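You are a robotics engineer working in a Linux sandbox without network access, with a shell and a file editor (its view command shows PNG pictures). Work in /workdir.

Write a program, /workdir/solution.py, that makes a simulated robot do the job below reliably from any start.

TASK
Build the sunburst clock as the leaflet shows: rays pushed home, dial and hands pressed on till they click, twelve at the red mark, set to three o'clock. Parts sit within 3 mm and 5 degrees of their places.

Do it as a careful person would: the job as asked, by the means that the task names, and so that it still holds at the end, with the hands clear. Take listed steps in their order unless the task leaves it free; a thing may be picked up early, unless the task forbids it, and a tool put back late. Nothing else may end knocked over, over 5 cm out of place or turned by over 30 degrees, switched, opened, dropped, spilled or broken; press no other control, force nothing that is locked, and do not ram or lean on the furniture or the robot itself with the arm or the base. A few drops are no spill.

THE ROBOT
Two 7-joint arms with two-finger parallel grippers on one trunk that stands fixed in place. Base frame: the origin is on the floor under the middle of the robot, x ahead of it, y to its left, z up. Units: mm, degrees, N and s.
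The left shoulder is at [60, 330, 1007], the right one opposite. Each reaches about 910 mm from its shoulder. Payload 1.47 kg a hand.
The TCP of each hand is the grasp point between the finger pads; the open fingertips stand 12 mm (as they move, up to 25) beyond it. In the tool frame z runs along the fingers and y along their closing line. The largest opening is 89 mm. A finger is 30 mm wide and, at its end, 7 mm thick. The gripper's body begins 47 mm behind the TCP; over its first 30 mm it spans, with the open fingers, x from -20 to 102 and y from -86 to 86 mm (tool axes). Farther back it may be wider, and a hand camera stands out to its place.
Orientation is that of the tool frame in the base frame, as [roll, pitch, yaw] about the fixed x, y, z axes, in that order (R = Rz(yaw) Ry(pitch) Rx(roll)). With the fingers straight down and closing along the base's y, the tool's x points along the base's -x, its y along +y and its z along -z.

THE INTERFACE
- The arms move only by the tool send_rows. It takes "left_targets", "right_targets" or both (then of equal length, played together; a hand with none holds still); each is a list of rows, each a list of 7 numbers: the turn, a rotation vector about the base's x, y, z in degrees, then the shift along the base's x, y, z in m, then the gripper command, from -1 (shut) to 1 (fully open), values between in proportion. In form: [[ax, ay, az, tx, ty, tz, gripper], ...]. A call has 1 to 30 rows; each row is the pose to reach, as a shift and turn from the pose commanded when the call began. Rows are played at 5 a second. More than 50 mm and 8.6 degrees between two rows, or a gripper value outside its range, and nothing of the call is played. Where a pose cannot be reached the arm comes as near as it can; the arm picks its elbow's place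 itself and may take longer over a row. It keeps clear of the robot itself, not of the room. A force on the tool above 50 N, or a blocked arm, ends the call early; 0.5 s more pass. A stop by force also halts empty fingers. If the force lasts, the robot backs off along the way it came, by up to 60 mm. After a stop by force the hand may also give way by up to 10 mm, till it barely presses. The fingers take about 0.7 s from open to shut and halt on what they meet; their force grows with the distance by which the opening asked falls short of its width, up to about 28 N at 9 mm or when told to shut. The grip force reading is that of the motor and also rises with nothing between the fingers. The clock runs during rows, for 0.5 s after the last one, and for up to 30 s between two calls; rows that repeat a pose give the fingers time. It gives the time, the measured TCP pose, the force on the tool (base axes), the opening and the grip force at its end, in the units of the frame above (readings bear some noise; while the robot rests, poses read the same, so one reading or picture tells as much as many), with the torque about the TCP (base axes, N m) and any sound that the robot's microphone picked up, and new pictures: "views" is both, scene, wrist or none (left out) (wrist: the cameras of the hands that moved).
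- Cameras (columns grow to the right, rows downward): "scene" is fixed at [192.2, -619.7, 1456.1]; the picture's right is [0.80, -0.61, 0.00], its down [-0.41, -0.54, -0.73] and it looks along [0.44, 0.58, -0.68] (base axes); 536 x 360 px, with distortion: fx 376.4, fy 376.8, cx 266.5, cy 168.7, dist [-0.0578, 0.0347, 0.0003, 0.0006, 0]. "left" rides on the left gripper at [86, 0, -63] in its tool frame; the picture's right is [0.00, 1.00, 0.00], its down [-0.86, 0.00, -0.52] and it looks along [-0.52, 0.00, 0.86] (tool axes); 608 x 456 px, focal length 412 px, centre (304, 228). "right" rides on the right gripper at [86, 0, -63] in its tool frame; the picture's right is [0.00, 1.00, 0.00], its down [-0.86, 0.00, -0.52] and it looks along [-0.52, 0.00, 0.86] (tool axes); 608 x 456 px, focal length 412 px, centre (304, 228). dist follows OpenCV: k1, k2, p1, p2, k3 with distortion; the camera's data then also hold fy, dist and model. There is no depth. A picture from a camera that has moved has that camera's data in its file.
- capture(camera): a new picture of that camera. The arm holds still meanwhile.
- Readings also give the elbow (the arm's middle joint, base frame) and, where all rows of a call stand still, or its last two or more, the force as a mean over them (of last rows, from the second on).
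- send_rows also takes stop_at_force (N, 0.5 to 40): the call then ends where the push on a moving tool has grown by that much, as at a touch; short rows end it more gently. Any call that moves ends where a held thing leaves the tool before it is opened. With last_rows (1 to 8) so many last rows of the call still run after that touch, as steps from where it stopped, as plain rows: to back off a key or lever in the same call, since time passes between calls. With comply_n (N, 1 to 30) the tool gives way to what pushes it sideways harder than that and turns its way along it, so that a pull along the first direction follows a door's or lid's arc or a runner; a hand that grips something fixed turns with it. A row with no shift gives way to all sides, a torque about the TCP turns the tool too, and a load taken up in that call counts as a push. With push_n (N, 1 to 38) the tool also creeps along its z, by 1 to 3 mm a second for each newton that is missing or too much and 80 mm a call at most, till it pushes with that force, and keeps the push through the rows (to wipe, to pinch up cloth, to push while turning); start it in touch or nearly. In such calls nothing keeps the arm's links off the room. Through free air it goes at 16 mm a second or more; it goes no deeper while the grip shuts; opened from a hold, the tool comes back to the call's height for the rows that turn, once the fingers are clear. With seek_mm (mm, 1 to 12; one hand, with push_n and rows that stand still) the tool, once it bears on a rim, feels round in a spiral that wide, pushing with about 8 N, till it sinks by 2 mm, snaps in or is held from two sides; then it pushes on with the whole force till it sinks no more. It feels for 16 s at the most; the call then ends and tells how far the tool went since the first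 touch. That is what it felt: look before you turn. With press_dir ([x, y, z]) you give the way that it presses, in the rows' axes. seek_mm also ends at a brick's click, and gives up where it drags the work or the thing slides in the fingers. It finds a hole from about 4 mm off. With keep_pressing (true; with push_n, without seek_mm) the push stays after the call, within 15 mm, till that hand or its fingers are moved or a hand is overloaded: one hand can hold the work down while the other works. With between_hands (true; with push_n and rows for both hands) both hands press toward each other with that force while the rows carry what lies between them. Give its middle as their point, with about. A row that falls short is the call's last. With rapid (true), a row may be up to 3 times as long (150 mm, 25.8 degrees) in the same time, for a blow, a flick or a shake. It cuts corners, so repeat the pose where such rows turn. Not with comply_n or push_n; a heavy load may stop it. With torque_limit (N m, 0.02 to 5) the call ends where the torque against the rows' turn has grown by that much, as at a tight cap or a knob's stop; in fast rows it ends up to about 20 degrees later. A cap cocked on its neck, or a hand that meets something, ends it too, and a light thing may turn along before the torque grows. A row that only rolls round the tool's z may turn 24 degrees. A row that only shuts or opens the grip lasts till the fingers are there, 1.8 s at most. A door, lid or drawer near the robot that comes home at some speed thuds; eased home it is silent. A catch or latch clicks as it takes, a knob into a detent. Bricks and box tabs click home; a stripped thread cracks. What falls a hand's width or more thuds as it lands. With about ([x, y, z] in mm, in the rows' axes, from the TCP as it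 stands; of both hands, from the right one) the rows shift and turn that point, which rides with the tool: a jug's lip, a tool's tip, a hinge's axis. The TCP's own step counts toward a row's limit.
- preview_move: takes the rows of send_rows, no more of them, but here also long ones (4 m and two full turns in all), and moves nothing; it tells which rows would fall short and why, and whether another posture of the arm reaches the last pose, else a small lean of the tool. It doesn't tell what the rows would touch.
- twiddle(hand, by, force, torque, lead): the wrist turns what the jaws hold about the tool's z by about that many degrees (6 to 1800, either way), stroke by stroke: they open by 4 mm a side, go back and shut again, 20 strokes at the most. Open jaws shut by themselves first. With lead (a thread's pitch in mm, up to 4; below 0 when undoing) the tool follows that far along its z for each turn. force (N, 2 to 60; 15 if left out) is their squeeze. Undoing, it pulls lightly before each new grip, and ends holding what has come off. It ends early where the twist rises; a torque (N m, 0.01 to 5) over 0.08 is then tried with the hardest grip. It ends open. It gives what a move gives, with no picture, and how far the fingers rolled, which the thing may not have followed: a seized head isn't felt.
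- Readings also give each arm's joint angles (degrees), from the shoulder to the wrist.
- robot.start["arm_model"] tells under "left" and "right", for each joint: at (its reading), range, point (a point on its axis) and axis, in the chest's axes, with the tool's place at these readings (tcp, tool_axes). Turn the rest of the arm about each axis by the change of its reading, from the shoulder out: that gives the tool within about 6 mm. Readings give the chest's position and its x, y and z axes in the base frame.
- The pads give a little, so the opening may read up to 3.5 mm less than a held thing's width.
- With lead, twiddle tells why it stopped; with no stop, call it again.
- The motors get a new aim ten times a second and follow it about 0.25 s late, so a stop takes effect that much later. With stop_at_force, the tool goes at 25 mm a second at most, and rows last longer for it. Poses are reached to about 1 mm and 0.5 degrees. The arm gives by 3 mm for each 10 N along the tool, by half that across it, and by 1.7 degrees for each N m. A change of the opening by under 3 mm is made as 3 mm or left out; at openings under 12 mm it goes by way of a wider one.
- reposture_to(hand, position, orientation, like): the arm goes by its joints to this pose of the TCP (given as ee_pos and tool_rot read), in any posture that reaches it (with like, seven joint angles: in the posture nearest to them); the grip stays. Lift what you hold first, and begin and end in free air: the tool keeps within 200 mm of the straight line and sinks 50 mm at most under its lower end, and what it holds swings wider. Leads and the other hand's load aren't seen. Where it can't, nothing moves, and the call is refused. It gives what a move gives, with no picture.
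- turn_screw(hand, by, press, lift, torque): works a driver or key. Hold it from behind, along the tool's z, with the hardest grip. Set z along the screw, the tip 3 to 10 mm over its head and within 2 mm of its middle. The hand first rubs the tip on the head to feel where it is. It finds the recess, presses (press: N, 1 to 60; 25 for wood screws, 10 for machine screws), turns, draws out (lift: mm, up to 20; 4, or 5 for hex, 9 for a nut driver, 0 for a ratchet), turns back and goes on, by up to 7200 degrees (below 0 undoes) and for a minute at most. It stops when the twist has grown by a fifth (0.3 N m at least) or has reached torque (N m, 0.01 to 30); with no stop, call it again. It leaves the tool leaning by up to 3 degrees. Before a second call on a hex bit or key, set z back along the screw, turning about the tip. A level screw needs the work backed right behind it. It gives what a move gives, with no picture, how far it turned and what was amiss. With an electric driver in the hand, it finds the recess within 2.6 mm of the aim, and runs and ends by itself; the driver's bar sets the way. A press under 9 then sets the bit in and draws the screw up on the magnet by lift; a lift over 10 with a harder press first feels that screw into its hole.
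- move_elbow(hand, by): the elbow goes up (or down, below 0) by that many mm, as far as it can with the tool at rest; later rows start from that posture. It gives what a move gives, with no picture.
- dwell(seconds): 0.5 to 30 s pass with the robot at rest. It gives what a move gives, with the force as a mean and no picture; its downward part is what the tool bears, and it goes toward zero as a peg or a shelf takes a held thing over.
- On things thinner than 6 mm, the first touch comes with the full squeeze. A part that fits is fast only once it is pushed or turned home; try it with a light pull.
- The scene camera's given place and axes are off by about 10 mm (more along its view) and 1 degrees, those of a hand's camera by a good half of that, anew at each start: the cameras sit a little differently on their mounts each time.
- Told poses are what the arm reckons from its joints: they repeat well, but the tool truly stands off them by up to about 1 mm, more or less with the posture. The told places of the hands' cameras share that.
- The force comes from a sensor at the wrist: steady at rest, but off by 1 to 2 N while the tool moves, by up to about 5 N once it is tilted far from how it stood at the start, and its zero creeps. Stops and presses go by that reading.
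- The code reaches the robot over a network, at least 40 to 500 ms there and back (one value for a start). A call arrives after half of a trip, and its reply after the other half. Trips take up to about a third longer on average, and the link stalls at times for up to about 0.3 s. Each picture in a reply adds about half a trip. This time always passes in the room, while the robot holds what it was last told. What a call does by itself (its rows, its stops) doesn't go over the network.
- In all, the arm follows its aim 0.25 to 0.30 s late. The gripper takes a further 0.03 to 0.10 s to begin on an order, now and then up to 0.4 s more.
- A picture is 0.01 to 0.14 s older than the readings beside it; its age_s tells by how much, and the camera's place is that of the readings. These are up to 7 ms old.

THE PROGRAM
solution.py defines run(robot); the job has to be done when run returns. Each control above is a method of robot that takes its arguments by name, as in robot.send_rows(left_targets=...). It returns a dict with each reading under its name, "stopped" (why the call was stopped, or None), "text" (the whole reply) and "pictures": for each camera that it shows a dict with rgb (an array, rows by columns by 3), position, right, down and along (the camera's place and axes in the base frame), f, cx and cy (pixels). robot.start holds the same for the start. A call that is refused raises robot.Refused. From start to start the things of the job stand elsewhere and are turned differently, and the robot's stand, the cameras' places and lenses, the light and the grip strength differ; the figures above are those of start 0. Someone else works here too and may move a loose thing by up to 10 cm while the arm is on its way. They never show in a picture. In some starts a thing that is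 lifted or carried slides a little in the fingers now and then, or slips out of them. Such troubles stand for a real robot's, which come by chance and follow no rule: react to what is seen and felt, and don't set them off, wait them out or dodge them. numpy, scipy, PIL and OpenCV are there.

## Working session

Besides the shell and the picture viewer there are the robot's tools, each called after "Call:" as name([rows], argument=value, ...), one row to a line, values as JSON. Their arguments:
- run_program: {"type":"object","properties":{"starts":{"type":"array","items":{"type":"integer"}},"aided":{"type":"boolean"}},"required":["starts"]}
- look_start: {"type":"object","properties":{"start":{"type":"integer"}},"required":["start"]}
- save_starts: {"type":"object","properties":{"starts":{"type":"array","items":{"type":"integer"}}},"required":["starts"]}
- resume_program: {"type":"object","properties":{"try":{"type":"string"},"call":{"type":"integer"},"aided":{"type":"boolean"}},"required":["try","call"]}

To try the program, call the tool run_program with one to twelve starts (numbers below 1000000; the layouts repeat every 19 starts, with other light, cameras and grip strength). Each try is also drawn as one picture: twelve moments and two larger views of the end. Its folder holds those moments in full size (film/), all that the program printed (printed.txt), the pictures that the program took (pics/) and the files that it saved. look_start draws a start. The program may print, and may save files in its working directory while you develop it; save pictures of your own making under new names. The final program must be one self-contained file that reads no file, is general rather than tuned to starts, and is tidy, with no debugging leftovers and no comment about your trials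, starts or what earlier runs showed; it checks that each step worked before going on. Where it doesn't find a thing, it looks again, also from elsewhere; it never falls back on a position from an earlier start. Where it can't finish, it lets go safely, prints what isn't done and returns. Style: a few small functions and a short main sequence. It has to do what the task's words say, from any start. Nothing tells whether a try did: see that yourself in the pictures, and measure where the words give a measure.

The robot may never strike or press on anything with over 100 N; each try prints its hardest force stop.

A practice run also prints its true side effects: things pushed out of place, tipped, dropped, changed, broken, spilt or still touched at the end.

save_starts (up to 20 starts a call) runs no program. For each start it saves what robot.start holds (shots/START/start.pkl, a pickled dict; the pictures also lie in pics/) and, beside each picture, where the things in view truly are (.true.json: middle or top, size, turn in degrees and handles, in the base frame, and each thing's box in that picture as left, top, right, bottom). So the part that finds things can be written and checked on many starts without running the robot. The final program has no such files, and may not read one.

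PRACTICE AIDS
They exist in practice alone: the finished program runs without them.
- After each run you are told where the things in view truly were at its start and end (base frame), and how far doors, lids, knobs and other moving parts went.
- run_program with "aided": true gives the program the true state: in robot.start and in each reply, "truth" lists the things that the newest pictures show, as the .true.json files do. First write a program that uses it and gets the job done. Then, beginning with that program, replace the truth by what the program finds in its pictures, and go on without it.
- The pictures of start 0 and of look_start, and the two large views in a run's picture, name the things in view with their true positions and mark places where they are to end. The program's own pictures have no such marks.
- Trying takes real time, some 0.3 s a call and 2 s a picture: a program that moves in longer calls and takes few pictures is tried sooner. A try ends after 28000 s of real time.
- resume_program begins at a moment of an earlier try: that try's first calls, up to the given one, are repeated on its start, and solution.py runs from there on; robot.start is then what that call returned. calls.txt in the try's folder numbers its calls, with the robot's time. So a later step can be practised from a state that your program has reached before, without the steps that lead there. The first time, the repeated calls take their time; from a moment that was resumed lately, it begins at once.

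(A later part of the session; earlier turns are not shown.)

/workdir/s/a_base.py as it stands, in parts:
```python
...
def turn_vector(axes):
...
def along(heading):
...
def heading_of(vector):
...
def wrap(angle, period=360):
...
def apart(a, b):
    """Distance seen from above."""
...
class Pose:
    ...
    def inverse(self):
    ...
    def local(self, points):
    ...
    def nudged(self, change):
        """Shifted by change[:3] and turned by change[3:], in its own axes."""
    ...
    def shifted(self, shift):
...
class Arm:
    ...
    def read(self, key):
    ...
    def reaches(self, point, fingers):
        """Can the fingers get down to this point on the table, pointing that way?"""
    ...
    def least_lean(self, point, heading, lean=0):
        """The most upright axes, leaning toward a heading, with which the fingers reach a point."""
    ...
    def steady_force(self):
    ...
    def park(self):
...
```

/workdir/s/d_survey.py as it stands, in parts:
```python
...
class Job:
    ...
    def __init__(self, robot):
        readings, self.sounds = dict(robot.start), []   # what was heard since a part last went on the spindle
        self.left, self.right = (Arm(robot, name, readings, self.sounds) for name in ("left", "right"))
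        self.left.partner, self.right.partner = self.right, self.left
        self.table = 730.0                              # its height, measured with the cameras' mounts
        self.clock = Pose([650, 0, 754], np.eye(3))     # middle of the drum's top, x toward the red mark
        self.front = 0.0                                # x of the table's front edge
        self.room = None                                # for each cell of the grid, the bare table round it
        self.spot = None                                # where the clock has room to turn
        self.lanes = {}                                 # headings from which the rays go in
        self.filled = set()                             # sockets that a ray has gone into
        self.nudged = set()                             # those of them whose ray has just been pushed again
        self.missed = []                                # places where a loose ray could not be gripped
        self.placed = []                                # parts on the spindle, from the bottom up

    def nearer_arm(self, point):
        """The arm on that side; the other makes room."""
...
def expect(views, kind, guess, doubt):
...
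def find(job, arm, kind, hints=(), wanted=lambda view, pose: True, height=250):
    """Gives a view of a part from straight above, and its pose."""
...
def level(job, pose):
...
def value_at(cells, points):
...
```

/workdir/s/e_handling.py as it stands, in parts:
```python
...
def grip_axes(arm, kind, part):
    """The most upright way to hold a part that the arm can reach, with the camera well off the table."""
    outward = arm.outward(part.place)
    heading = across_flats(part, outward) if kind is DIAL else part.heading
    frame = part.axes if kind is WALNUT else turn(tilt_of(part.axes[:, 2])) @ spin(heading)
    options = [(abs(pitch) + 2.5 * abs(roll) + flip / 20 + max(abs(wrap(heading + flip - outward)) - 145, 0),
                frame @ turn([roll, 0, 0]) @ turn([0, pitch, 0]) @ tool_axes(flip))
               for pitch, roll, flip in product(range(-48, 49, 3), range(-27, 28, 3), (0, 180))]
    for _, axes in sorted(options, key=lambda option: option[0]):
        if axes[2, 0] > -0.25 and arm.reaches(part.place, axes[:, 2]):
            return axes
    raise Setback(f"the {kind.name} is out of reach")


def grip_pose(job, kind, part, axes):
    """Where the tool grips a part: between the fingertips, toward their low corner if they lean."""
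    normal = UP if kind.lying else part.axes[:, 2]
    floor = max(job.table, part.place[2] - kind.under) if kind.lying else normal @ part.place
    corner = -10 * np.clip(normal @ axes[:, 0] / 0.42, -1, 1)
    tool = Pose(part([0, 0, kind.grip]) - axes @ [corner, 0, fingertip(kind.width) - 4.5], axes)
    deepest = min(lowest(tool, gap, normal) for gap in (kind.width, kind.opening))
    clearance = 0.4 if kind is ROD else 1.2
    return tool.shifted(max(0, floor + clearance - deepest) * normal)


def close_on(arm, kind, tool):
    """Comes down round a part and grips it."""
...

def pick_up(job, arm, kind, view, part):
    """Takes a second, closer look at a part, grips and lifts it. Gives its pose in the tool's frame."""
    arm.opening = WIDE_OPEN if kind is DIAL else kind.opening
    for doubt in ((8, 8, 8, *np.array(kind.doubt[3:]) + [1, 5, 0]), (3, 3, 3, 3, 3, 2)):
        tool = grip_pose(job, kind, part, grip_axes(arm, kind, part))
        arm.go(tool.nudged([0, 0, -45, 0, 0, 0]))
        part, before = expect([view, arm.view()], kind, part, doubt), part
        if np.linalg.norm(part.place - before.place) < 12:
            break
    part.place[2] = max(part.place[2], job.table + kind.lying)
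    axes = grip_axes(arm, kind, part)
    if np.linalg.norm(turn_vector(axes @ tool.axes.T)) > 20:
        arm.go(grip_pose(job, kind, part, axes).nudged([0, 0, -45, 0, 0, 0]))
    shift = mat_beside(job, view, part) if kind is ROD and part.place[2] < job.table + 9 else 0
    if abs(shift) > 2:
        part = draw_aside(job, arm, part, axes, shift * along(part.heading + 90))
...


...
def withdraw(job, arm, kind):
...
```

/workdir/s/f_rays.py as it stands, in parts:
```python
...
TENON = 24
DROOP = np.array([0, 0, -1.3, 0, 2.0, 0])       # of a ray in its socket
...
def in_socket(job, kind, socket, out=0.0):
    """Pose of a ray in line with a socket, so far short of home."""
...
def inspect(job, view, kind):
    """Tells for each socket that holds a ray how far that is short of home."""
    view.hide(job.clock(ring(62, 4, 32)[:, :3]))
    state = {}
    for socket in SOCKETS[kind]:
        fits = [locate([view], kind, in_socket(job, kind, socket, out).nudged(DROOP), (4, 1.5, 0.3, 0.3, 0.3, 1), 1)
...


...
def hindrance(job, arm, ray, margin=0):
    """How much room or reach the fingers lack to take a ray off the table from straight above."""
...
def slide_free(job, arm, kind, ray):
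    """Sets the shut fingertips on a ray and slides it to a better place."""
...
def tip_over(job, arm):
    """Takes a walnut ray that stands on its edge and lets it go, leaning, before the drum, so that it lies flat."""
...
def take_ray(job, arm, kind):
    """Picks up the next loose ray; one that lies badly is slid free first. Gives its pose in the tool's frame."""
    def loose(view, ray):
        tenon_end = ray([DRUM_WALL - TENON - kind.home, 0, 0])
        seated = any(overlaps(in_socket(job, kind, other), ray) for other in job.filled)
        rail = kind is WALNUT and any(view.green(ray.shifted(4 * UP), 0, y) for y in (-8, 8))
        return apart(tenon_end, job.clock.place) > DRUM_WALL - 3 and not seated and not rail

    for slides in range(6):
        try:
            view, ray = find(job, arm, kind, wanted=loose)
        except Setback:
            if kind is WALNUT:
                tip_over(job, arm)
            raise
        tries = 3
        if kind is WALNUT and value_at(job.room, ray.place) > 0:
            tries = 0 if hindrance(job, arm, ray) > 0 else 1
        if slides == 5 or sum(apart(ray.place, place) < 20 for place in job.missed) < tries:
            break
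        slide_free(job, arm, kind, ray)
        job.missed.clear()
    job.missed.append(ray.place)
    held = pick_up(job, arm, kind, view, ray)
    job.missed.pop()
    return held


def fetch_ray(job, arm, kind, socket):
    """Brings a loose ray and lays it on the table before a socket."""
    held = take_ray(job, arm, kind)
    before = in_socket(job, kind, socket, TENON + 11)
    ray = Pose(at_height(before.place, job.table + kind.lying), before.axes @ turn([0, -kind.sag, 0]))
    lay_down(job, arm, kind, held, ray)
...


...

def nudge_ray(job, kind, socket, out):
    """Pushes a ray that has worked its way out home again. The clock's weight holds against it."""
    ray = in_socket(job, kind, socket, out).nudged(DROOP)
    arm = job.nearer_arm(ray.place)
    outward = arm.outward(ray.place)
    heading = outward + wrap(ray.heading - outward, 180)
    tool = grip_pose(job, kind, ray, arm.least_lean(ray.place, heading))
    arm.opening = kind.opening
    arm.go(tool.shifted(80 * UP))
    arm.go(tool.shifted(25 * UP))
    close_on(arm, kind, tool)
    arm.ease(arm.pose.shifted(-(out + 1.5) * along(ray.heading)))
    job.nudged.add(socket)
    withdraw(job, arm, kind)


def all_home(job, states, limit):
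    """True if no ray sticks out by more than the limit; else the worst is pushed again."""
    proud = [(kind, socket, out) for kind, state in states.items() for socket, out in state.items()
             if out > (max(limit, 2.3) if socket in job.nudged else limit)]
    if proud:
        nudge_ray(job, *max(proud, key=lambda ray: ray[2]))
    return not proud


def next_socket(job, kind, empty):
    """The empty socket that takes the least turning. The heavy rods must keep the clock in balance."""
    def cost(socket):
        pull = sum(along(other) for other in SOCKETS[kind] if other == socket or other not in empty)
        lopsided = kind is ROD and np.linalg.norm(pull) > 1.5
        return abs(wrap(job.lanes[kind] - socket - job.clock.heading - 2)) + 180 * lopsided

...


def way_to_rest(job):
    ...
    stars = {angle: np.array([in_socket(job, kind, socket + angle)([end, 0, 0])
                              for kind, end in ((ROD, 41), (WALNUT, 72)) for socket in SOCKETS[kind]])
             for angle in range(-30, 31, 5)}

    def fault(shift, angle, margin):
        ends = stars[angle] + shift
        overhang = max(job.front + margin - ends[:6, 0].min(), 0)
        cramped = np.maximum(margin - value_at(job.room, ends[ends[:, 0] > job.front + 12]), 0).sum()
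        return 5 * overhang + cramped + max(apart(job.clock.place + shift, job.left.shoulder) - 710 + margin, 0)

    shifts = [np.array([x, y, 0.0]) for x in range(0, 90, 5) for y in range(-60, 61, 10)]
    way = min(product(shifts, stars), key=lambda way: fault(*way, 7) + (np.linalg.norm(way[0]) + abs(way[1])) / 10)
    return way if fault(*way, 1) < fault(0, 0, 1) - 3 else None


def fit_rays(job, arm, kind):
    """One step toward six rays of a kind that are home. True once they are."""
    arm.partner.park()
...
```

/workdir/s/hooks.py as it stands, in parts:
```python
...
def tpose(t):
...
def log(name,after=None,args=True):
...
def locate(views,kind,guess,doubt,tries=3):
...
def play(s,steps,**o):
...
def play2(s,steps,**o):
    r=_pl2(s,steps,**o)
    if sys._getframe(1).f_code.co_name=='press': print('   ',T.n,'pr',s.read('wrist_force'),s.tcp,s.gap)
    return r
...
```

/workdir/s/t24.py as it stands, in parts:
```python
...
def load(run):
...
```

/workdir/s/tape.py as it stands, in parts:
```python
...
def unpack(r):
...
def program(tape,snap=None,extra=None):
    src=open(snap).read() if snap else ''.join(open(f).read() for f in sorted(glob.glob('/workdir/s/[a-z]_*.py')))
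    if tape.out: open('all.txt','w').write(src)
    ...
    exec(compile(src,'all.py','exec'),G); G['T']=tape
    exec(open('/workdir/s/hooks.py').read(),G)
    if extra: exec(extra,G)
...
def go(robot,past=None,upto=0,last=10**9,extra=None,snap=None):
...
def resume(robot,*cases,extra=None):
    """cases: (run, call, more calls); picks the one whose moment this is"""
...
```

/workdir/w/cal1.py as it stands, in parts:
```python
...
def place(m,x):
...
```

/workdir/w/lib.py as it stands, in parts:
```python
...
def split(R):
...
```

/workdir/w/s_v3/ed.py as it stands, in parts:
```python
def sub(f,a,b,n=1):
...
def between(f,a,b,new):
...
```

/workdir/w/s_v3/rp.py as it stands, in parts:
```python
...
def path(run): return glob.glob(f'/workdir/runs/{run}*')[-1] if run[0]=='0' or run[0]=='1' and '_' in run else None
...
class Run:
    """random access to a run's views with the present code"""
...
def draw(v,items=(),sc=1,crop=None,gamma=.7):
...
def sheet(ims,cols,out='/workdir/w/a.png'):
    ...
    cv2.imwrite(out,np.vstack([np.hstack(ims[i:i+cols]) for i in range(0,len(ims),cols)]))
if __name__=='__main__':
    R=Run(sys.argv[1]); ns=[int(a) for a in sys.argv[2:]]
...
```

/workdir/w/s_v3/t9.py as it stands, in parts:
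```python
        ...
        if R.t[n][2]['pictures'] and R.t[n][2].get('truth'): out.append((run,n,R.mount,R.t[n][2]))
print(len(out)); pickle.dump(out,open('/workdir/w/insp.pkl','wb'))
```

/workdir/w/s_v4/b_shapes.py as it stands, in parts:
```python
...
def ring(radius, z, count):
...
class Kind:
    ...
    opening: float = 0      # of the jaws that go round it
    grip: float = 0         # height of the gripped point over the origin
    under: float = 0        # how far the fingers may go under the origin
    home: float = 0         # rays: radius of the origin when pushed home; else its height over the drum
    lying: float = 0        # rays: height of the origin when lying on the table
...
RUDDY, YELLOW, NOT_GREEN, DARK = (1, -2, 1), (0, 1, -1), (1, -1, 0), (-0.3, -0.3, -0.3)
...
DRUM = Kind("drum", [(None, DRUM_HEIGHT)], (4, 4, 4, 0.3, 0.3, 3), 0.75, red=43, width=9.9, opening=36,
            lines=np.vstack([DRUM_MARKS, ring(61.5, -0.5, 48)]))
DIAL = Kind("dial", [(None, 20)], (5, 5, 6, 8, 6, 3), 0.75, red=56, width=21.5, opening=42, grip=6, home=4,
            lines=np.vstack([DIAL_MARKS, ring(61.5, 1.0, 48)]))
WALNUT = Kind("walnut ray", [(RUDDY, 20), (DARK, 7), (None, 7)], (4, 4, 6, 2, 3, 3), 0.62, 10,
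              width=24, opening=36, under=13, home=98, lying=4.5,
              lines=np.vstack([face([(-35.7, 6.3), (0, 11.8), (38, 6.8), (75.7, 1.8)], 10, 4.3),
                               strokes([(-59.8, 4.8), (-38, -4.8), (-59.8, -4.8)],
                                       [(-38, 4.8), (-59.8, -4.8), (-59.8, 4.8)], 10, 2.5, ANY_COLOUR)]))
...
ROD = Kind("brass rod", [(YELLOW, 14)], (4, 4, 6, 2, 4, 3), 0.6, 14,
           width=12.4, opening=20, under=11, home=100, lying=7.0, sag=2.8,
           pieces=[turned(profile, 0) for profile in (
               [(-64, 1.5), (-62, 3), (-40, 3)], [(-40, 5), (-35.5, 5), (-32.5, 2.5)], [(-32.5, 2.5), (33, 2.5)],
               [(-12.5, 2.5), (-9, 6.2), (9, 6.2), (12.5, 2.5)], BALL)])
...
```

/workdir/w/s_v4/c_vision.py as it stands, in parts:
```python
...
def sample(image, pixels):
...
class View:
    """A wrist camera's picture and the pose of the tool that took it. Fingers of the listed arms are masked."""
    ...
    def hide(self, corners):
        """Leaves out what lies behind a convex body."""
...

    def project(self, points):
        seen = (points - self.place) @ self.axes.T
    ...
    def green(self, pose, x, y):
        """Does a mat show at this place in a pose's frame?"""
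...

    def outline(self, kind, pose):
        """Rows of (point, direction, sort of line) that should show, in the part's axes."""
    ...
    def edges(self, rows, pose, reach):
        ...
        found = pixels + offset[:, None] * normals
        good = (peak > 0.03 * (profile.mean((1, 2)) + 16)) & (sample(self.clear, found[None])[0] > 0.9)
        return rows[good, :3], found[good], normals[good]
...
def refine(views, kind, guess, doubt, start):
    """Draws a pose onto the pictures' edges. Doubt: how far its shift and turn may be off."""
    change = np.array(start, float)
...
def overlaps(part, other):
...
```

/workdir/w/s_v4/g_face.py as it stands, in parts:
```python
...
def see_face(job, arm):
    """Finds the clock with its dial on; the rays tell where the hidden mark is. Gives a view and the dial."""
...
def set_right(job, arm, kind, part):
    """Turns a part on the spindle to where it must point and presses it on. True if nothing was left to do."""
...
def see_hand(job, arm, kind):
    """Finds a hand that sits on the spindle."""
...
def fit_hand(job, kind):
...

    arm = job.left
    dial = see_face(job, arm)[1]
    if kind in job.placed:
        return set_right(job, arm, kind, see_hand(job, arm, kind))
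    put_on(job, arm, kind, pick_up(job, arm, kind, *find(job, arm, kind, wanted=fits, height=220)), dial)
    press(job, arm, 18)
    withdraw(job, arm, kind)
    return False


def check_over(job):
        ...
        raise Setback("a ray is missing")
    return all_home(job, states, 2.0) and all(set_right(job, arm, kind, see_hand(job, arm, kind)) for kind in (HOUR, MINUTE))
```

```bash
cd /workdir/s; cat > /tmp/e.py <<'E'
import sys; sys.path.insert(0,'/workdir/s')
from ed import *
sub('b_shapes.py','''    grip: float = 0         # height of the gripped point over the origin
''','''    grip: float = 0         # height of the gripped point over the origin
    ahead: float = 0        # x of the gripped point
''')
open('b_shapes.py','a').write('''OTHER_HOLDS = {kind: [replace(kind, ahead=ahead, width=width, opening=width + 7) for ahead, width in holds]
               for kind, holds in ((WALNUT, ((0, 24), (-52, 9.6), (32, 19.2), (56, 13))), (ROD, ((0, 12.4), (-56, 6))))}
''')
sub('c_vision.py','''    def project(self, points):''','''    def hide_mats(self):
        self.clear *= ~ndimage.binary_dilation(ndimage.gaussian_filter(self.tone @ NOT_GREEN, 1.5) < -0.15, iterations=4)
        self.grain *= self.clear

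    def project(self, points):''')
sub('c_vision.py','''    def outline(self, kind, pose):''','''    def clutter(self, hold, part):
        """How many edges show where the fingers would come down."""
        spots = part([(hold.ahead + x, side * (hold.opening / 2 + y), 3)
                      for x, y, side in product(range(-15, 16, 2), range(8), (1, -1))])
        return sample(abs(self.slopes).sum(2), self.project(spots)[None]).mean()

    def outline(self, kind, pose):''')
sub('e_handling.py','arm.reaches(part.place, axes[:, 2])','arm.reaches(part([kind.ahead, 0, 0]), axes[:, 2])')
sub('e_handling.py','part([0, 0, kind.grip])','part([kind.ahead, 0, kind.grip])')
between('e_handling.py','def pick_up','    shift = mat_beside','''def pick_up(job, arm, kind, view, part, misses=0):
    """Takes a second, closer look at a part, grips and lifts it. Gives its pose in the tool's frame.

    After misses it tries other holds, the least cluttered first.
    """
    arm.opening = WIDE_OPEN if kind is DIAL else kind.opening
    for doubt in ((8, 8, 8, *np.array(kind.doubt[3:]) + [1, 5, 0]), (3, 3, 3, 3, 3, 2)):
        tool = grip_pose(job, kind, part, grip_axes(arm, kind, part))
        arm.go(tool.nudged([0, 0, -45, 0, 0, 0]))
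        part, before = expect([view, arm.view()], kind, part, doubt), part
        if np.linalg.norm(part.place - before.place) < 12:
            break
    part.place[2] = max(part.place[2], job.table + kind.lying)
    if misses:
        holds = sorted(OTHER_HOLDS[kind], key=lambda hold: view.clutter(hold, part))
        kind = [*holds, kind][(misses - 1) % (len(holds) + 1)]
        arm.opening = kind.opening
    axes = grip_axes(arm, kind, part)
    if misses or np.linalg.norm(turn_vector(axes @ tool.axes.T)) > 20:
        arm.go(grip_pose(job, kind, part, axes).nudged([0, 0, -45, 0, 0, 0]))
''')
between('f_rays.py','    def loose(view, ray):','def fetch_ray','''    def loose(view, ray):
        x, y, _ = ray.local(job.clock.place)
        entered = abs(y) < 10 and 0 < -x < kind.home + TENON - 3
        seated = any(overlaps(in_socket(job, kind, other), ray) for other in job.filled)
        rail = kind is WALNUT and any(view.green(ray.shifted(4 * UP), 0, side) for side in (-8, 8))
        return not (entered or seated or rail)

    for slides in range(6):
        try:
            view, ray = find(job, arm, kind, wanted=loose)
        except Setback:
            if kind is WALNUT:
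                tip_over(job, arm)
            raise
        misses = sum(apart(ray.place, place) < 8 for place in job.missed)
        hemmed_in = misses > 1 or kind is WALNUT and hindrance(job, arm, ray) > 0
        if slides == 5 or not hemmed_in or value_at(job.room, ray.place) == 0:      # a mat would slide along
            break
        slide_free(job, arm, kind, ray)
        job.missed.clear()
    job.missed.append(ray.place)
    held = pick_up(job, arm, kind, view, ray, misses)
    job.missed.pop()
    return held


''')
sub('f_rays.py','''    before = in_socket(job, kind, socket, TENON + 11)
''','''    finger_room = max(-held.inverse().place[0] - 30, 0)     # for a ray that is held by its tenon
    before = in_socket(job, kind, socket, TENON + 11 + finger_room)
''')
sub('f_rays.py','''    view.hide(job.clock(ring(62, 4, 32)[:, :3]))
''','''    view.hide(job.clock(ring(62, 4, 32)[:, :3]))
    view.hide_mats()
''')
between('f_rays.py','def nudge_ray','def next_socket','''def nudge_ray(job, kind, socket, out):
    """Pushes a ray that has worked its way out home again, step by step until the clock's weight holds against it."""
    ray = in_socket(job, kind, socket, out).nudged(DROOP)
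    arm = job.nearer_arm(ray.place)
    outward = arm.outward(ray.place)
    heading = outward + wrap(ray.heading - outward, 180)
    tool = grip_pose(job, kind, ray, arm.least_lean(ray.place, heading))
    arm.opening = kind.opening
    arm.go(tool.shifted(80 * UP))
    arm.go(tool.shifted(25 * UP))
    close_on(arm, kind, tool)
    idle, start, inward = arm.steady_force(), arm.tcp, -along(ray.heading)
    for step in (max(out - 1.5, 0.7), *[0.7] * 6):
        arm.play([(np.zeros(3), inward * step * t) for t in (0.6, 1, 1, 1)])
        left = out - (arm.tcp - start) @ inward
        if (idle - arm.read("wrist_force")) @ inward > 1.3 or left < -1:
            break
    job.nudged[socket] = np.clip(left + 0.7, 0.7, 1.5)
    withdraw(job, arm, kind)


def all_home(job, states, limit):
    """True if no ray sticks out by more than the limit; else the worst is pushed again."""
    proud = [(kind, socket, out) for kind, state in states.items() for socket, out in state.items()
             if out > limit + job.nudged.get(socket, 0)]
    if proud:
        nudge_ray(job, *max(proud, key=lambda ray: ray[2]))
    return not proud


''')
sub('d_survey.py','''        self.nudged = set()                             # those of them whose ray has just been pushed again
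''','''        self.nudged = {}                                # for rays just felt to be home, how far out they may seem
''')
between('f_rays.py','    def fault(shift, angle, margin):','def fit_rays','''    def fault(shift, angle, margin):
        ends = stars[angle] + shift
        overhang = job.front + margin - 2 - ends[:6, 0].min()
        cramped = margin + 4 - value_at(job.room, ends[ends[:, 0] > job.front + 16]).min()
        strain = apart(job.clock.place + shift, job.left.shoulder) - 721 + margin
        return np.square(np.maximum([overhang, cramped, strain], 0)).sum()

    shifts = [np.array([x, y, 0.0]) for x in range(-6, 90, 3) for y in range(-60, 61, 4)]
    way = min(product(shifts, stars), key=lambda way: fault(*way, 7) + (np.linalg.norm(way[0]) + abs(way[1])) / 10)
    return way if fault(*way, 0) < fault(0, 0, 0) - 4 else None


''')
sub('f_rays.py','((ROD, 41), (WALNUT, 72))','((ROD, 41), (WALNUT, 75))')
sub('g_face.py','''    arm = job.left
    dial = see_face(job, arm)[1]
    if kind in job.placed:
        return set_right(job, arm, kind, see_hand(job, arm, kind))
''','''    if kind in job.placed:
        arm = job.nearer_arm(job.clock.place)
        see_face(job, arm)
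        return set_right(job, arm, kind, see_hand(job, arm, kind))
    arm = job.left
    arm.partner.park()
    dial = see_face(job, arm)[1]
''')
sub('g_face.py','all_home(job, states, 2.0)','all_home(job, states, 1.7)')
sub('hooks.py',"=='press'"," in('press','nudge_ray')")
E
python /tmp/e.py; python t30.py 028_start3 031_start104 036_start117 036_start123 036_start142 028_start11 031_start95 | grep -v way_to
cat > t33.py <<'E'
from rp import *
import re
from multiprocessing import Pool
def one(run):
    R=Run(run); G=R.G; globals().update({k:v for k,v in G.items() if k[0]!='_' and k not in('R','G','run','np','sys')})
    L=open(R.d+'/log.txt').read(); ns=sorted({int(n) for n in re.findall(r'(\d+) inspect \d',L)})[3::2]; out=[]
    hm=View.hide_mats
    for n in ns:
        job,r=R.job(n); tp=[tpose(t) for t in R.T.truth]; D=[p for k,p in tp if k is DRUM]
        if not D or any(k is DIAL and apart(p.place,D[0].place)<20 for k,p in tp): continue
        res=[]
        with contextlib.redirect_stdout(io.StringIO()):
          for f in (lambda s:0,hm):
            View.hide_mats=f; v=R.view(n); job.clock=level(job,expect([v],DRUM,D[0],(2,2,.3,.1,.1,1))); job.filled=set(range(0,360,30))
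            res.append({**inspect(job,v,WALNUT),**inspect(job,v,ROD)})
        for k,p in tp:
            if k in(WALNUT,ROD) and apart(p.place,D[0].place)<115:
                s=int(round((heading_of(p.place-D[0].place)-D[0].heading)/30)*30%360); o=apart(p.place,D[0].place)-k.home
                out.append((k is ROD,res[0].get(s,99)-o,res[1].get(s,99)-o))
    o=np.array(out); return run,[(np.round(np.percentile(o[o[:,0]==k,c],[0,2,98,100]),1).tolist() if (o[:,0]==k).any() else '') for k in(0,1) for c in(1,2)]
with Pool(6) as p:
    for r in p.map(one,sys.argv[1:]): print(r[0],*r[1])
E
OMP_NUM_THREADS=1 python t33.py $(cd ../runs; ls -d 036* 031_start10[12789] 031_start9[57])
```

```text
Shell command timed out.
Tool interaction exceeded 880.0 seconds.
```

```bash

```

```text
(no output)
```

```bash
pkill -f t33.py; nproc; free -g | head -2; cd /workdir/s; grep -c "OTHER_HOLDS" *.py | grep -v ":0"; grep -n "all_home(job, states, 1" g_face.py | cut -c1-80; timeout 200 python t30.py 036_start117 036_start123 | grep -v way_to
```

```text
2
               total        used        free      shared  buff/cache   available
Mem:               3           0           3           0           0           3
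b_shapes.py:1
e_handling.py:1
160:    return all_home(job, states, 1.7) and all(set_right(job, arm, kind, see_
3 532.0 [612. -64.] [60, -75] (array([48.,  8.,  0.]), -15) then None reach 713
9 532.0 [612. -84.] [60, -75] (array([45., 20.,  0.]), -15) then None reach 715
```

```bash
cd /workdir/s; sed -i 's/^with Pool(6) as p:/if 1:/; s/p.map(one,sys.argv\[1:\])/map(one,sys.argv[1:])/; s/\[3::2\]/[6::6]/; s/print(r\[0\],\*r\[1\])/print(r[0],*r[1],flush=True)/' t33.py; OMP_NUM_THREADS=1 timeout 400 python t33.py 036_start117 036_start123 036_start126 036_start134 036_start125 031_start108 031_start109 036_start132
```

```text
036_start117 [-1.8, -1.8, 3.1, 3.4] [-1.8, -1.8, 3.0, 3.4] [-1.7, -1.0, 1.6, 2.1] [-1.7, -1.0, 1.0, 2.1]
036_start123 [-2.1, -1.6, 3.6, 3.8] [-2.1, -1.6, 3.8, 7.7] [-1.8, -1.4, 1.8, 2.1] [-1.8, -1.4, 1.1, 2.5]
036_start126 [-1.1, -1.1, 1.9, 2.4] [-1.1, -1.1, 1.9, 2.4] [-1.4, -1.2, 1.0, 1.1] [-1.4, -1.2, 1.0, 1.1]
036_start134 [-1.6, -1.5, 2.1, 2.1] [-1.6, -1.5, 2.1, 2.1] [-1.0, -1.0, 0.5, 0.6] [-1.0, -1.0, 0.5, 0.6]
036_start125 [-1.8, -1.7, 0.5, 0.7] [-1.8, -1.7, 0.5, 0.7] [-1.3, -1.2, 1.2, 1.4] [-1.3, -1.2, 1.2, 1.4]
031_start108 [-1.7, -1.5, 1.9, 2.8] [-1.7, -1.5, 1.9, 2.8] [-1.0, -0.9, 1.2, 1.4] [-1.0, -0.9, 1.2, 1.4]
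031_start109 [-2.2, -2.1, 1.0, 1.2] [-2.2, -2.1, 1.0, 1.2] [-0.9, -0.9, 0.4, 0.5] [-0.9, -0.9, 0.4, 0.5]
036_start132 [-1.7, -1.6, 0.7, 0.7] [-1.7, -1.6, 0.7, 0.7] [-1.2, -1.1, 0.6, 0.8] [-1.2, -1.1, 0.6, 0.8]
```

```bash
cd /workdir/s; cat > t34.py <<'E'
from rp import *
import re
ims=[]
for run in sys.argv[1:]:
    R=Run(run); G=R.G; globals().update({k:v for k,v in G.items() if k[0]!='_' and k not in('R','G','run','np','sys')})
    L=open(R.d+'/log.txt').read(); got=set()
    for n,a,b in re.findall(r'(\d+) inspect (\d*0:.*) \| true (.*)',L):
        A=dict(x.split(':') for x in a.split()); B=dict(x.split(':') for x in b.split()); n=int(n)
        for s in A:
            if int(s)%60==0 and s in B and float(A[s])-float(B[s])>1.9 and (s,n//150) not in got and len(got)<4:
                got.add((s,n//150)); job,r=R.job(n); v=R.view(n); D=[p for k,p in map(tpose,R.T.truth) if k is DRUM]
                if not D: continue
                with contextlib.redirect_stdout(io.StringIO()):
                    try: job.clock=level(job,expect([v],DRUM,D[0],(2,2,.3,.1,.1,1)))
                    except Exception: continue
                    p=locate([v],WALNUT,in_socket(job,WALNUT,int(s)).nudged(DROOP),(4,1.5,.3,.3,.3,1),1)
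                im=draw(v,[(WALNUT,p)],3); c=(v.project(p([20,0,0]))+.5)*3; u=v.project(p([60,0,0]))-v.project(p([0,0,0]))
                M=cv2.getRotationMatrix2D(tuple(map(float,c)),heading_of(u),1); M[:,2]+=np.array([240,60])-c
                im=cv2.warpAffine(im,M,(480,120)); cv2.putText(im,f'{run[-3:]} {n} {s} {A[s]} {B[s]} h{p.heading:.0f}',(5,15),0,.5,(0,0,255),1); ims.append(im)
sheet(ims,3)
E
OMP_NUM_THREADS=1 timeout 400 python t34.py 036_start126 036_start134 031_start108 036_start137 036_start130 036_start138 036_start131 031_start102 031_start107
```

```text
(no output)
```

View /workdir/w/a.png

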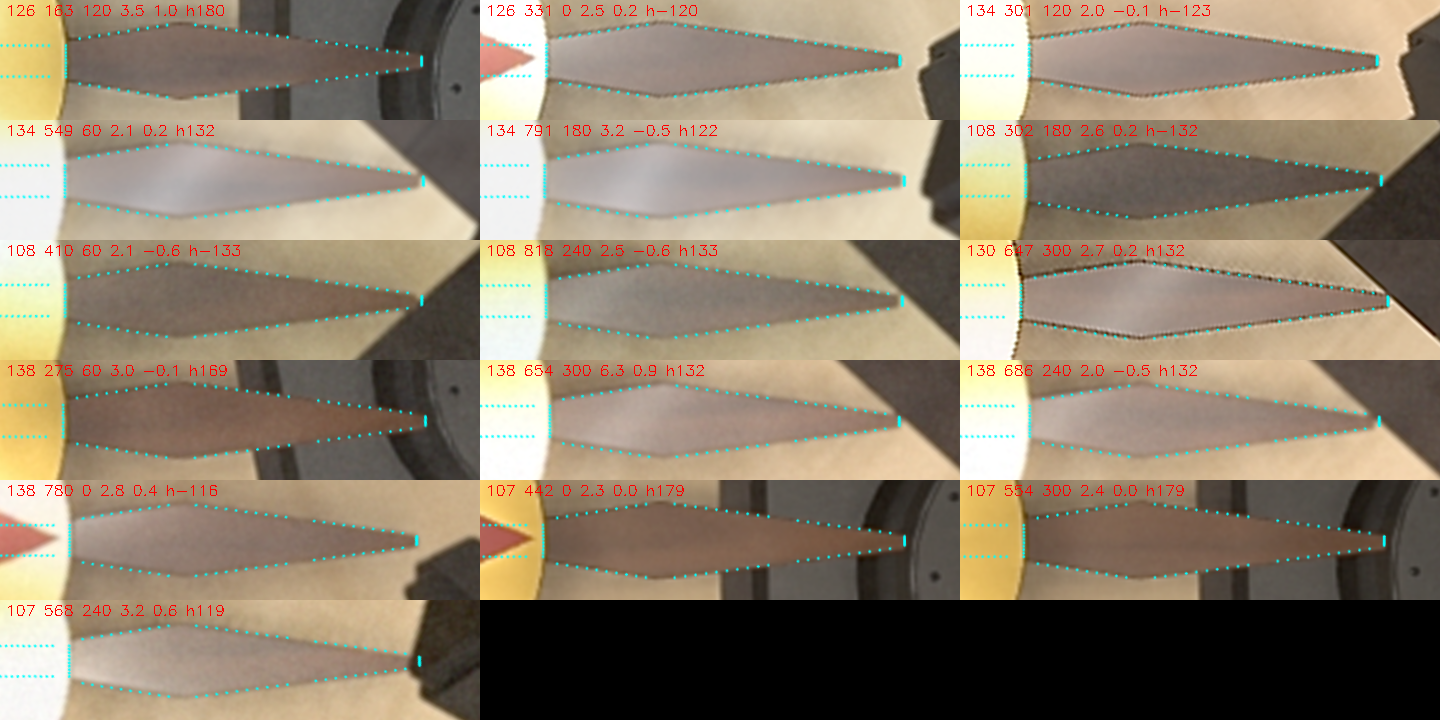

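```bash
cd /workdir/s; cat > t35.py <<'E'
from rp import *
import re,pickle,os
F='/workdir/w/insp.pkl'
if not os.path.exists(F):
    out=[]
    for d in sorted(glob.glob('/workdir/runs/036*')+glob.glob('/workdir/runs/031_start10[278]')):
        R=Run(d.split('/')[-1]); L=open(R.d+'/log.txt').read(); c=[]
        for n,a,b in re.findall(r'(\d+) inspect (\d*0:.*) \| true (.*)',L):
            A=dict(x.split(':') for x in a.split()); B=dict(x.split(':') for x in b.split())
            if all(int(s)%60==0 for s in A): c.append((max([abs(float(A[s])-float(B[s])) for s in A if s in B]+[0]),int(n)))
        c.sort(); ns={n for _,n in c[-3:]}|{n for _,n in c[1::max(len(c)//3,1)]}
        out+=[(d[-3:],n,R.t[n][2],R.mount) for n in ns]
    pickle.dump(out,open(F,'wb'))
import types
T=types.SimpleNamespace(out=None,n=0,truth=None); data=pickle.load(open(F,'rb'))
def trial(name,extra):
    G=tape.program(T,extra=extra); globals().update({k:v for k,v in G.items() if k[0]!='_' and k not in('T','G','np','sys')}); out=[]
    for run,n,r,mount in data:
        r=tape.unpack(r); job=Job(types.SimpleNamespace(start=r)); h=list(r['pictures'])[0]; a=getattr(job,h); a.mount=mount[h]; T.truth=r['truth']
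        tp=[tpose(t) for t in T.truth]; D=[p for k,p in tp if k is DRUM]
        if not D or any(k is DIAL and apart(p.place,D[0].place)<20 for k,p in tp): continue
        with contextlib.redirect_stdout(io.StringIO()):
            v=View(r['pictures'][h],a,(a,a.partner)); job.clock=level(job,expect([v],DRUM,D[0],(2,2,.3,.1,.1,1))); job.filled=set(range(0,360,30))
            res={**inspect(job,v,WALNUT),**inspect(job,v,ROD)}; SEEN.clear()
        for k,p in tp:
            if k in(WALNUT,ROD) and apart(p.place,D[0].place)<115:
                s=int(round((heading_of(p.place-D[0].place)-D[0].heading)/30)*30%360); o=apart(p.place,D[0].place)-k.home
                out.append((k is ROD,res.get(s,99)-o,o))
    o=np.array(out); print(name,*[f"{'WR'[k]} n{len(e)} {np.percentile(e,[0,2,16,84,95,99,100])} >2:{(e>2).sum()}" for k in(0,1) for e in [o[o[:,0]==k,1]]],'true W max',np.sort(o[o[:,0]==0,2])[-5:],flush=True)
src=lambda f,name:re.search(rf'( *)def {name}\(.*?(?=\n\n\n|\n\n    def )',open(f).read(),re.S)[0]
import textwrap
I=src('f_rays.py','inspect'); E=textwrap.dedent(src('c_vision.py','edges'))
nomat=I.replace('    view.hide_mats()\n','')
lm=E.replace('good = (peak','good = (peak >= np.maximum(before, after)) & (peak')+'\nView.edges=edges\n'
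V={'old':nomat,'68':nomat.replace('ring(62','ring(68'),'68mat':I.replace('ring(62','ring(68'),'lm':nomat+'\n'+lm,'68lm':nomat.replace('ring(62','ring(68')+'\n'+lm}
if __name__=='__main__':
    for k in sys.argv[1:]: trial(k,V[k])
E
OMP_NUM_THREADS=1 timeout 550 python t35.py old 68 68mat lm 68lm
```

```text
Traceback (most recent call last):
  File "/workdir/s/t35.py", line 37, in <module>
    for k in sys.argv[1:]: trial(k,V[k])
                           ~~~~~^^^^^^^^
  File "/workdir/s/t35.py", line 19, in trial
    r=tape.unpack(r); job=Job(types.SimpleNamespace(start=r)); h=list(r['pictures'])[0]; a=getattr(job,h); a.mount=mount[h]; T.truth=r['truth']
  File "/workdir/s/tape.py", line 8, in unpack
    r=dict(r); r['pictures']={k:{**p,'rgb':cv2.imdecode(p['rgb'],1)} for k,p in r['pictures'].items()}; return r
                                                                                ~^^^^^^^^^^^^
KeyError: 'pictures'
```

```bash
cd /workdir/s; sed -i "s/data=pickle.load/DATA=pickle.load/; s/in data:/in DATA:/" t35.py; python - <<'E'
import pickle
d=pickle.load(open('/workdir/w/insp.pkl','rb')); print(len(d),[k for k in d[0][2]][:30])
E
grep -n "R.t\[n\]" t35.py | cut -c1-80
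```

```text
62 ['right', 'left']
12:        out+=[(d[-3:],n,R.t[n][2],R.mount) for n in ns]
```

```bash
cd /workdir/s; sed -i "s/insp.pkl/insp2.pkl/" t35.py; OMP_NUM_THREADS=1 timeout 560 python t35.py old 68 68mat lm 68lm
```

```text
old W n443 [-2.3 -2.  -1.1  0.5  2.4  3.8  4.6] >2:27 R n222 [-1.5 -1.2 -0.6  0.5  1.   1.7  1.8] >2:0 true W max [2.2 2.2 2.5 2.7 3.1]
68 W n443 [-2.3 -2.  -1.1  0.6  2.4  3.9  5.3] >2:27 R n222 [-1.6 -1.2 -0.6  0.4  0.8  1.4  1.6] >2:0 true W max [2.2 2.2 2.5 2.7 3.1]
68mat W n443 [-2.3 -2.  -1.1  0.6  2.3  3.8  5.3] >2:26 R n222 [-1.6 -1.2 -0.6  0.4  0.7  1.4  1.6] >2:0 true W max [2.2 2.2 2.5 2.7 3.1]
lm W n443 [-2.4 -2.  -1.1  0.5  1.9  3.5  4. ] >2:22 R n222 [-1.8 -1.2 -0.8  0.3  0.7  1.5  1.7] >2:0 true W max [2.2 2.2 2.5 2.7 3.1]
68lm W n443 [-2.4 -2.  -1.1  0.6  2.4  3.9  7. ] >2:26 R n222 [-1.8 -1.3 -0.7  0.3  0.7  1.3  1.8] >2:0 true W max [2.2 2.2 2.5 2.7 3.1]
```

```bash
cd /workdir/s; cat > /tmp/e.py <<'E'
import sys; sys.path.insert(0,'/workdir/s')
from ed import *
between('c_vision.py','    def hide_mats','    def project','')
sub('f_rays.py','''    view.hide(job.clock(ring(62, 4, 32)[:, :3]))
    view.hide_mats()
''','''    view.hide(job.clock(ring(68, 4, 32)[:, :3]))
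''')
sub('f_rays.py','(max(out - 1.5, 0.7), *[0.7] * 6)','(max(out - 4, 0.8), *[0.8] * 8)')
sub('f_rays.py','np.clip(left + 0.7, 0.7, 1.5)','min(max(left, 0) + 0.7, job.nudged.get(socket, 0) + 2)')
E
python /tmp/e.py; cat > /tmp/t.py <<'E'
import sys; sys.path.insert(0,'/workdir/s')
import tape
tape.go(None,'/workdir/runs/036_start129/tape.pkl',347)
E
cd /workdir/w; OMP_NUM_THREADS=1 timeout 300 python /tmp/t.py > /tmp/o.txt 2>&1; tail -8 /tmp/o.txt | cut -c1-200
```

```text
340 fit_ray  left walnut ray 300
340 fetch_ray  left walnut ray 300
  344 find walnut ray  <[799.4 157.6 741.8] h163.5 t[0.4 1.1] s0.90> err [ 0.2  0.1 -0.2] 0.5
    346 see walnut ray <[799.5 157.6 739.4] h163.3 t[1.4 2.6] s0.87> moved [-0.2  0.1 -2.3] err [ 0.1  0.1 -2.6] 0.3
    347 ! stopped in row 10 (left hand): the force on the tool changed by as much as   
Trying again: the fingers met something on the way to the walnut ray
stopped at 348
calls 348 cpu 58
```

```bash
cd /workdir; cat > solution.py <<'E'
import sys
sys.path.insert(0,'/workdir/s')
import tape
def run(robot):
    tape.resume(robot,('036_start129',347,110))
E
```

```text
(no output)
```

Call:
resume_program(try="036_start129", call=347, aided=true)

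```text
start 129: the program ran to its end; ended at 928 s after 110 calls; force stops 0; side effects: sun drum is still touched; picture: runs/037_start129/film.png
truly, at the start (base frame, mm): clock drum middle [727.0, -103.0, 756.0], turned 112.0 degrees; walnut ray middle [559.0, 173.0, 752.0], turned -94.0 degrees; brass rod middle [505.0, -405.0, 741.0], turned 110.0 degrees; walnut ray middle [605.0, 170.0, 752.0], turned -94.0 degrees; brass rod middle [572.0, -391.0, 750.0], turned -93.0 degrees; walnut ray middle [650.0, 167.0, 752.0], turned -94.0 degrees; brass rod middle [607.0, -393.0, 750.0], turned -93.0 degrees; walnut ray middle [696.0, 164.0, 752.0], turned -94.0 degrees; brass rod middle [602.0, -474.0, 745.0], turned 174.0 degrees; walnut ray middle [742.0, 161.0, 752.0], turned -94.0 degrees; brass rod middle [677.0, -397.0, 750.0], turned -93.0 degrees; walnut ray middle [788.0, 158.0, 752.0], turned -94.0 degrees; brass rod middle [712.0, -399.0, 750.0], turned -93.0 degrees; clock dial middle [821.0, -419.0, 755.0], turned 94.0 degrees; short hour hand middle [626.0, 273.0, 742.0], turned -4.0 degrees; long minute hand middle [744.0, 265.0, 743.0], turned -94.0 degrees
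truly, at the end (base frame, mm): clock drum middle [597.0, -108.0, 756.0], turned 45.0 degrees; walnut ray middle [701.0, -81.0, 738.0], turned 13.0 degrees; brass rod middle [505.0, -405.0, 741.0], turned 110.0 degrees; walnut ray middle [671.0, -183.0, 738.0], turned -45.0 degrees; brass rod middle [622.0, -200.0, 740.0], turned -74.0 degrees; walnut ray middle [568.0, -210.0, 740.0], turned -106.0 degrees; brass rod middle [607.0, -393.0, 750.0], turned -93.0 degrees; walnut ray middle [494.0, -135.0, 739.0], turned -165.0 degrees; brass rod middle [602.0, -474.0, 745.0], turned 174.0 degrees; walnut ray middle [522.0, -32.0, 739.0], turned 135.0 degrees; brass rod middle [677.0, -397.0, 750.0], turned -93.0 degrees; walnut ray middle [624.0, -5.0, 740.0], turned 75.0 degrees; brass rod middle [712.0, -399.0, 750.0], turned -93.0 degrees; clock dial middle [821.0, -419.0, 755.0], turned 94.0 degrees; short hour hand middle [626.0, 273.0, 742.0], turned -4.0 degrees; long minute hand middle [744.0, 265.0, 743.0], turned -94.0 degrees
Trying again: stopped in row 2 (left hand): the held thing left the tool; the commanded pose is now the measur
Trying again: the fingers met something on the way to the walnut ray
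calls 458 cpu 83
```

```bash
cd /workdir; awk '$1+0>=347 && $1+0<=392' runs/037_start129/log.txt | grep -vE "drum|inspect" | cut -c1-170 | head -20
```

```text
    347 ! stopped in row 10 (left hand): the force on the tool changed by as much as   
352 fit_ray  left walnut ray 300
352 fetch_ray  left walnut ray 300
  356 find walnut ray  <[799.7 157.5 742. ] h163.4 t[0.4 1.1] s0.90> err [-0.1  0.1 -0. ] 0.4
    358 see walnut ray <[799.7 157.6 740.2] h163.3 t[1.  2.3] s0.88> moved [-0.  -0.1 -1.8] err [-0.   0.  -1.8] 0.3
  361 close_on left walnut ray gap 9.9 off [-0.1  0.2  0.2] tilt [ -7.5 -26.6] j [  1  75  27  47 -35  36  10]
367 hold_both  left walnut ray <[668.8  26.  734.3] h61.5 t[0. 0.] s0.00>
    375 see walnut ray <[669.2  26.  734.3] h60.2 t[ 0. -0.] s0.92> moved [ 0.2 -0.3  0. ] err [ 0.  -0.  -3.7] -0.8
  378 close_on left walnut ray gap 24.0 off [ 0.4 -0.4  0.4] tilt [-0.  -0.1] j [ 15  59  20  65 -20  59  96]
378 start_tenon  left walnut ray 300 <[ 0.1  0.  22.6] h0.1 t[0.1 0. ] s0.00>
    381 see walnut ray <[658.    7.  740.8] h62.3 t[ 0. -0.] s0.82> moved [ 0.5 -0.2  0. ] err [-0.   0.4 -4.2] -0.7
    383 force [ 0.5 -0.3 -0.6] tcp [654.5   0.1 763.4] | other [-0.8 -0.6  0.1] [ 591.7 -115.5  784.6]
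    385 force [-1.  -0.7  0.3] tcp [650.6  -7.9 763.7] | other [ 0.1 -1.8 -0.5] [ 591.8 -115.8  784.6]
385 push_home  left walnut ray 300 <[ 0.6  0.2 22.6] h-0.5 t[0.1 0. ] s0.00>
    387 push [ 4.   5.2 -1.5] [642.4 -22.  762. ] | other [-4.7 -7.4  1.8] [ 593.5 -114.3  784.5]
    388 push [ 0.8  2.1 -2.3] [642.1 -22.2 762.4] | other [-0.7 -2.5  0. ] [ 592.2 -115.   784.7]
```

```bash
cd /workdir; cp dev_wrapper.txt solution.py
```

```text
(no output)
```

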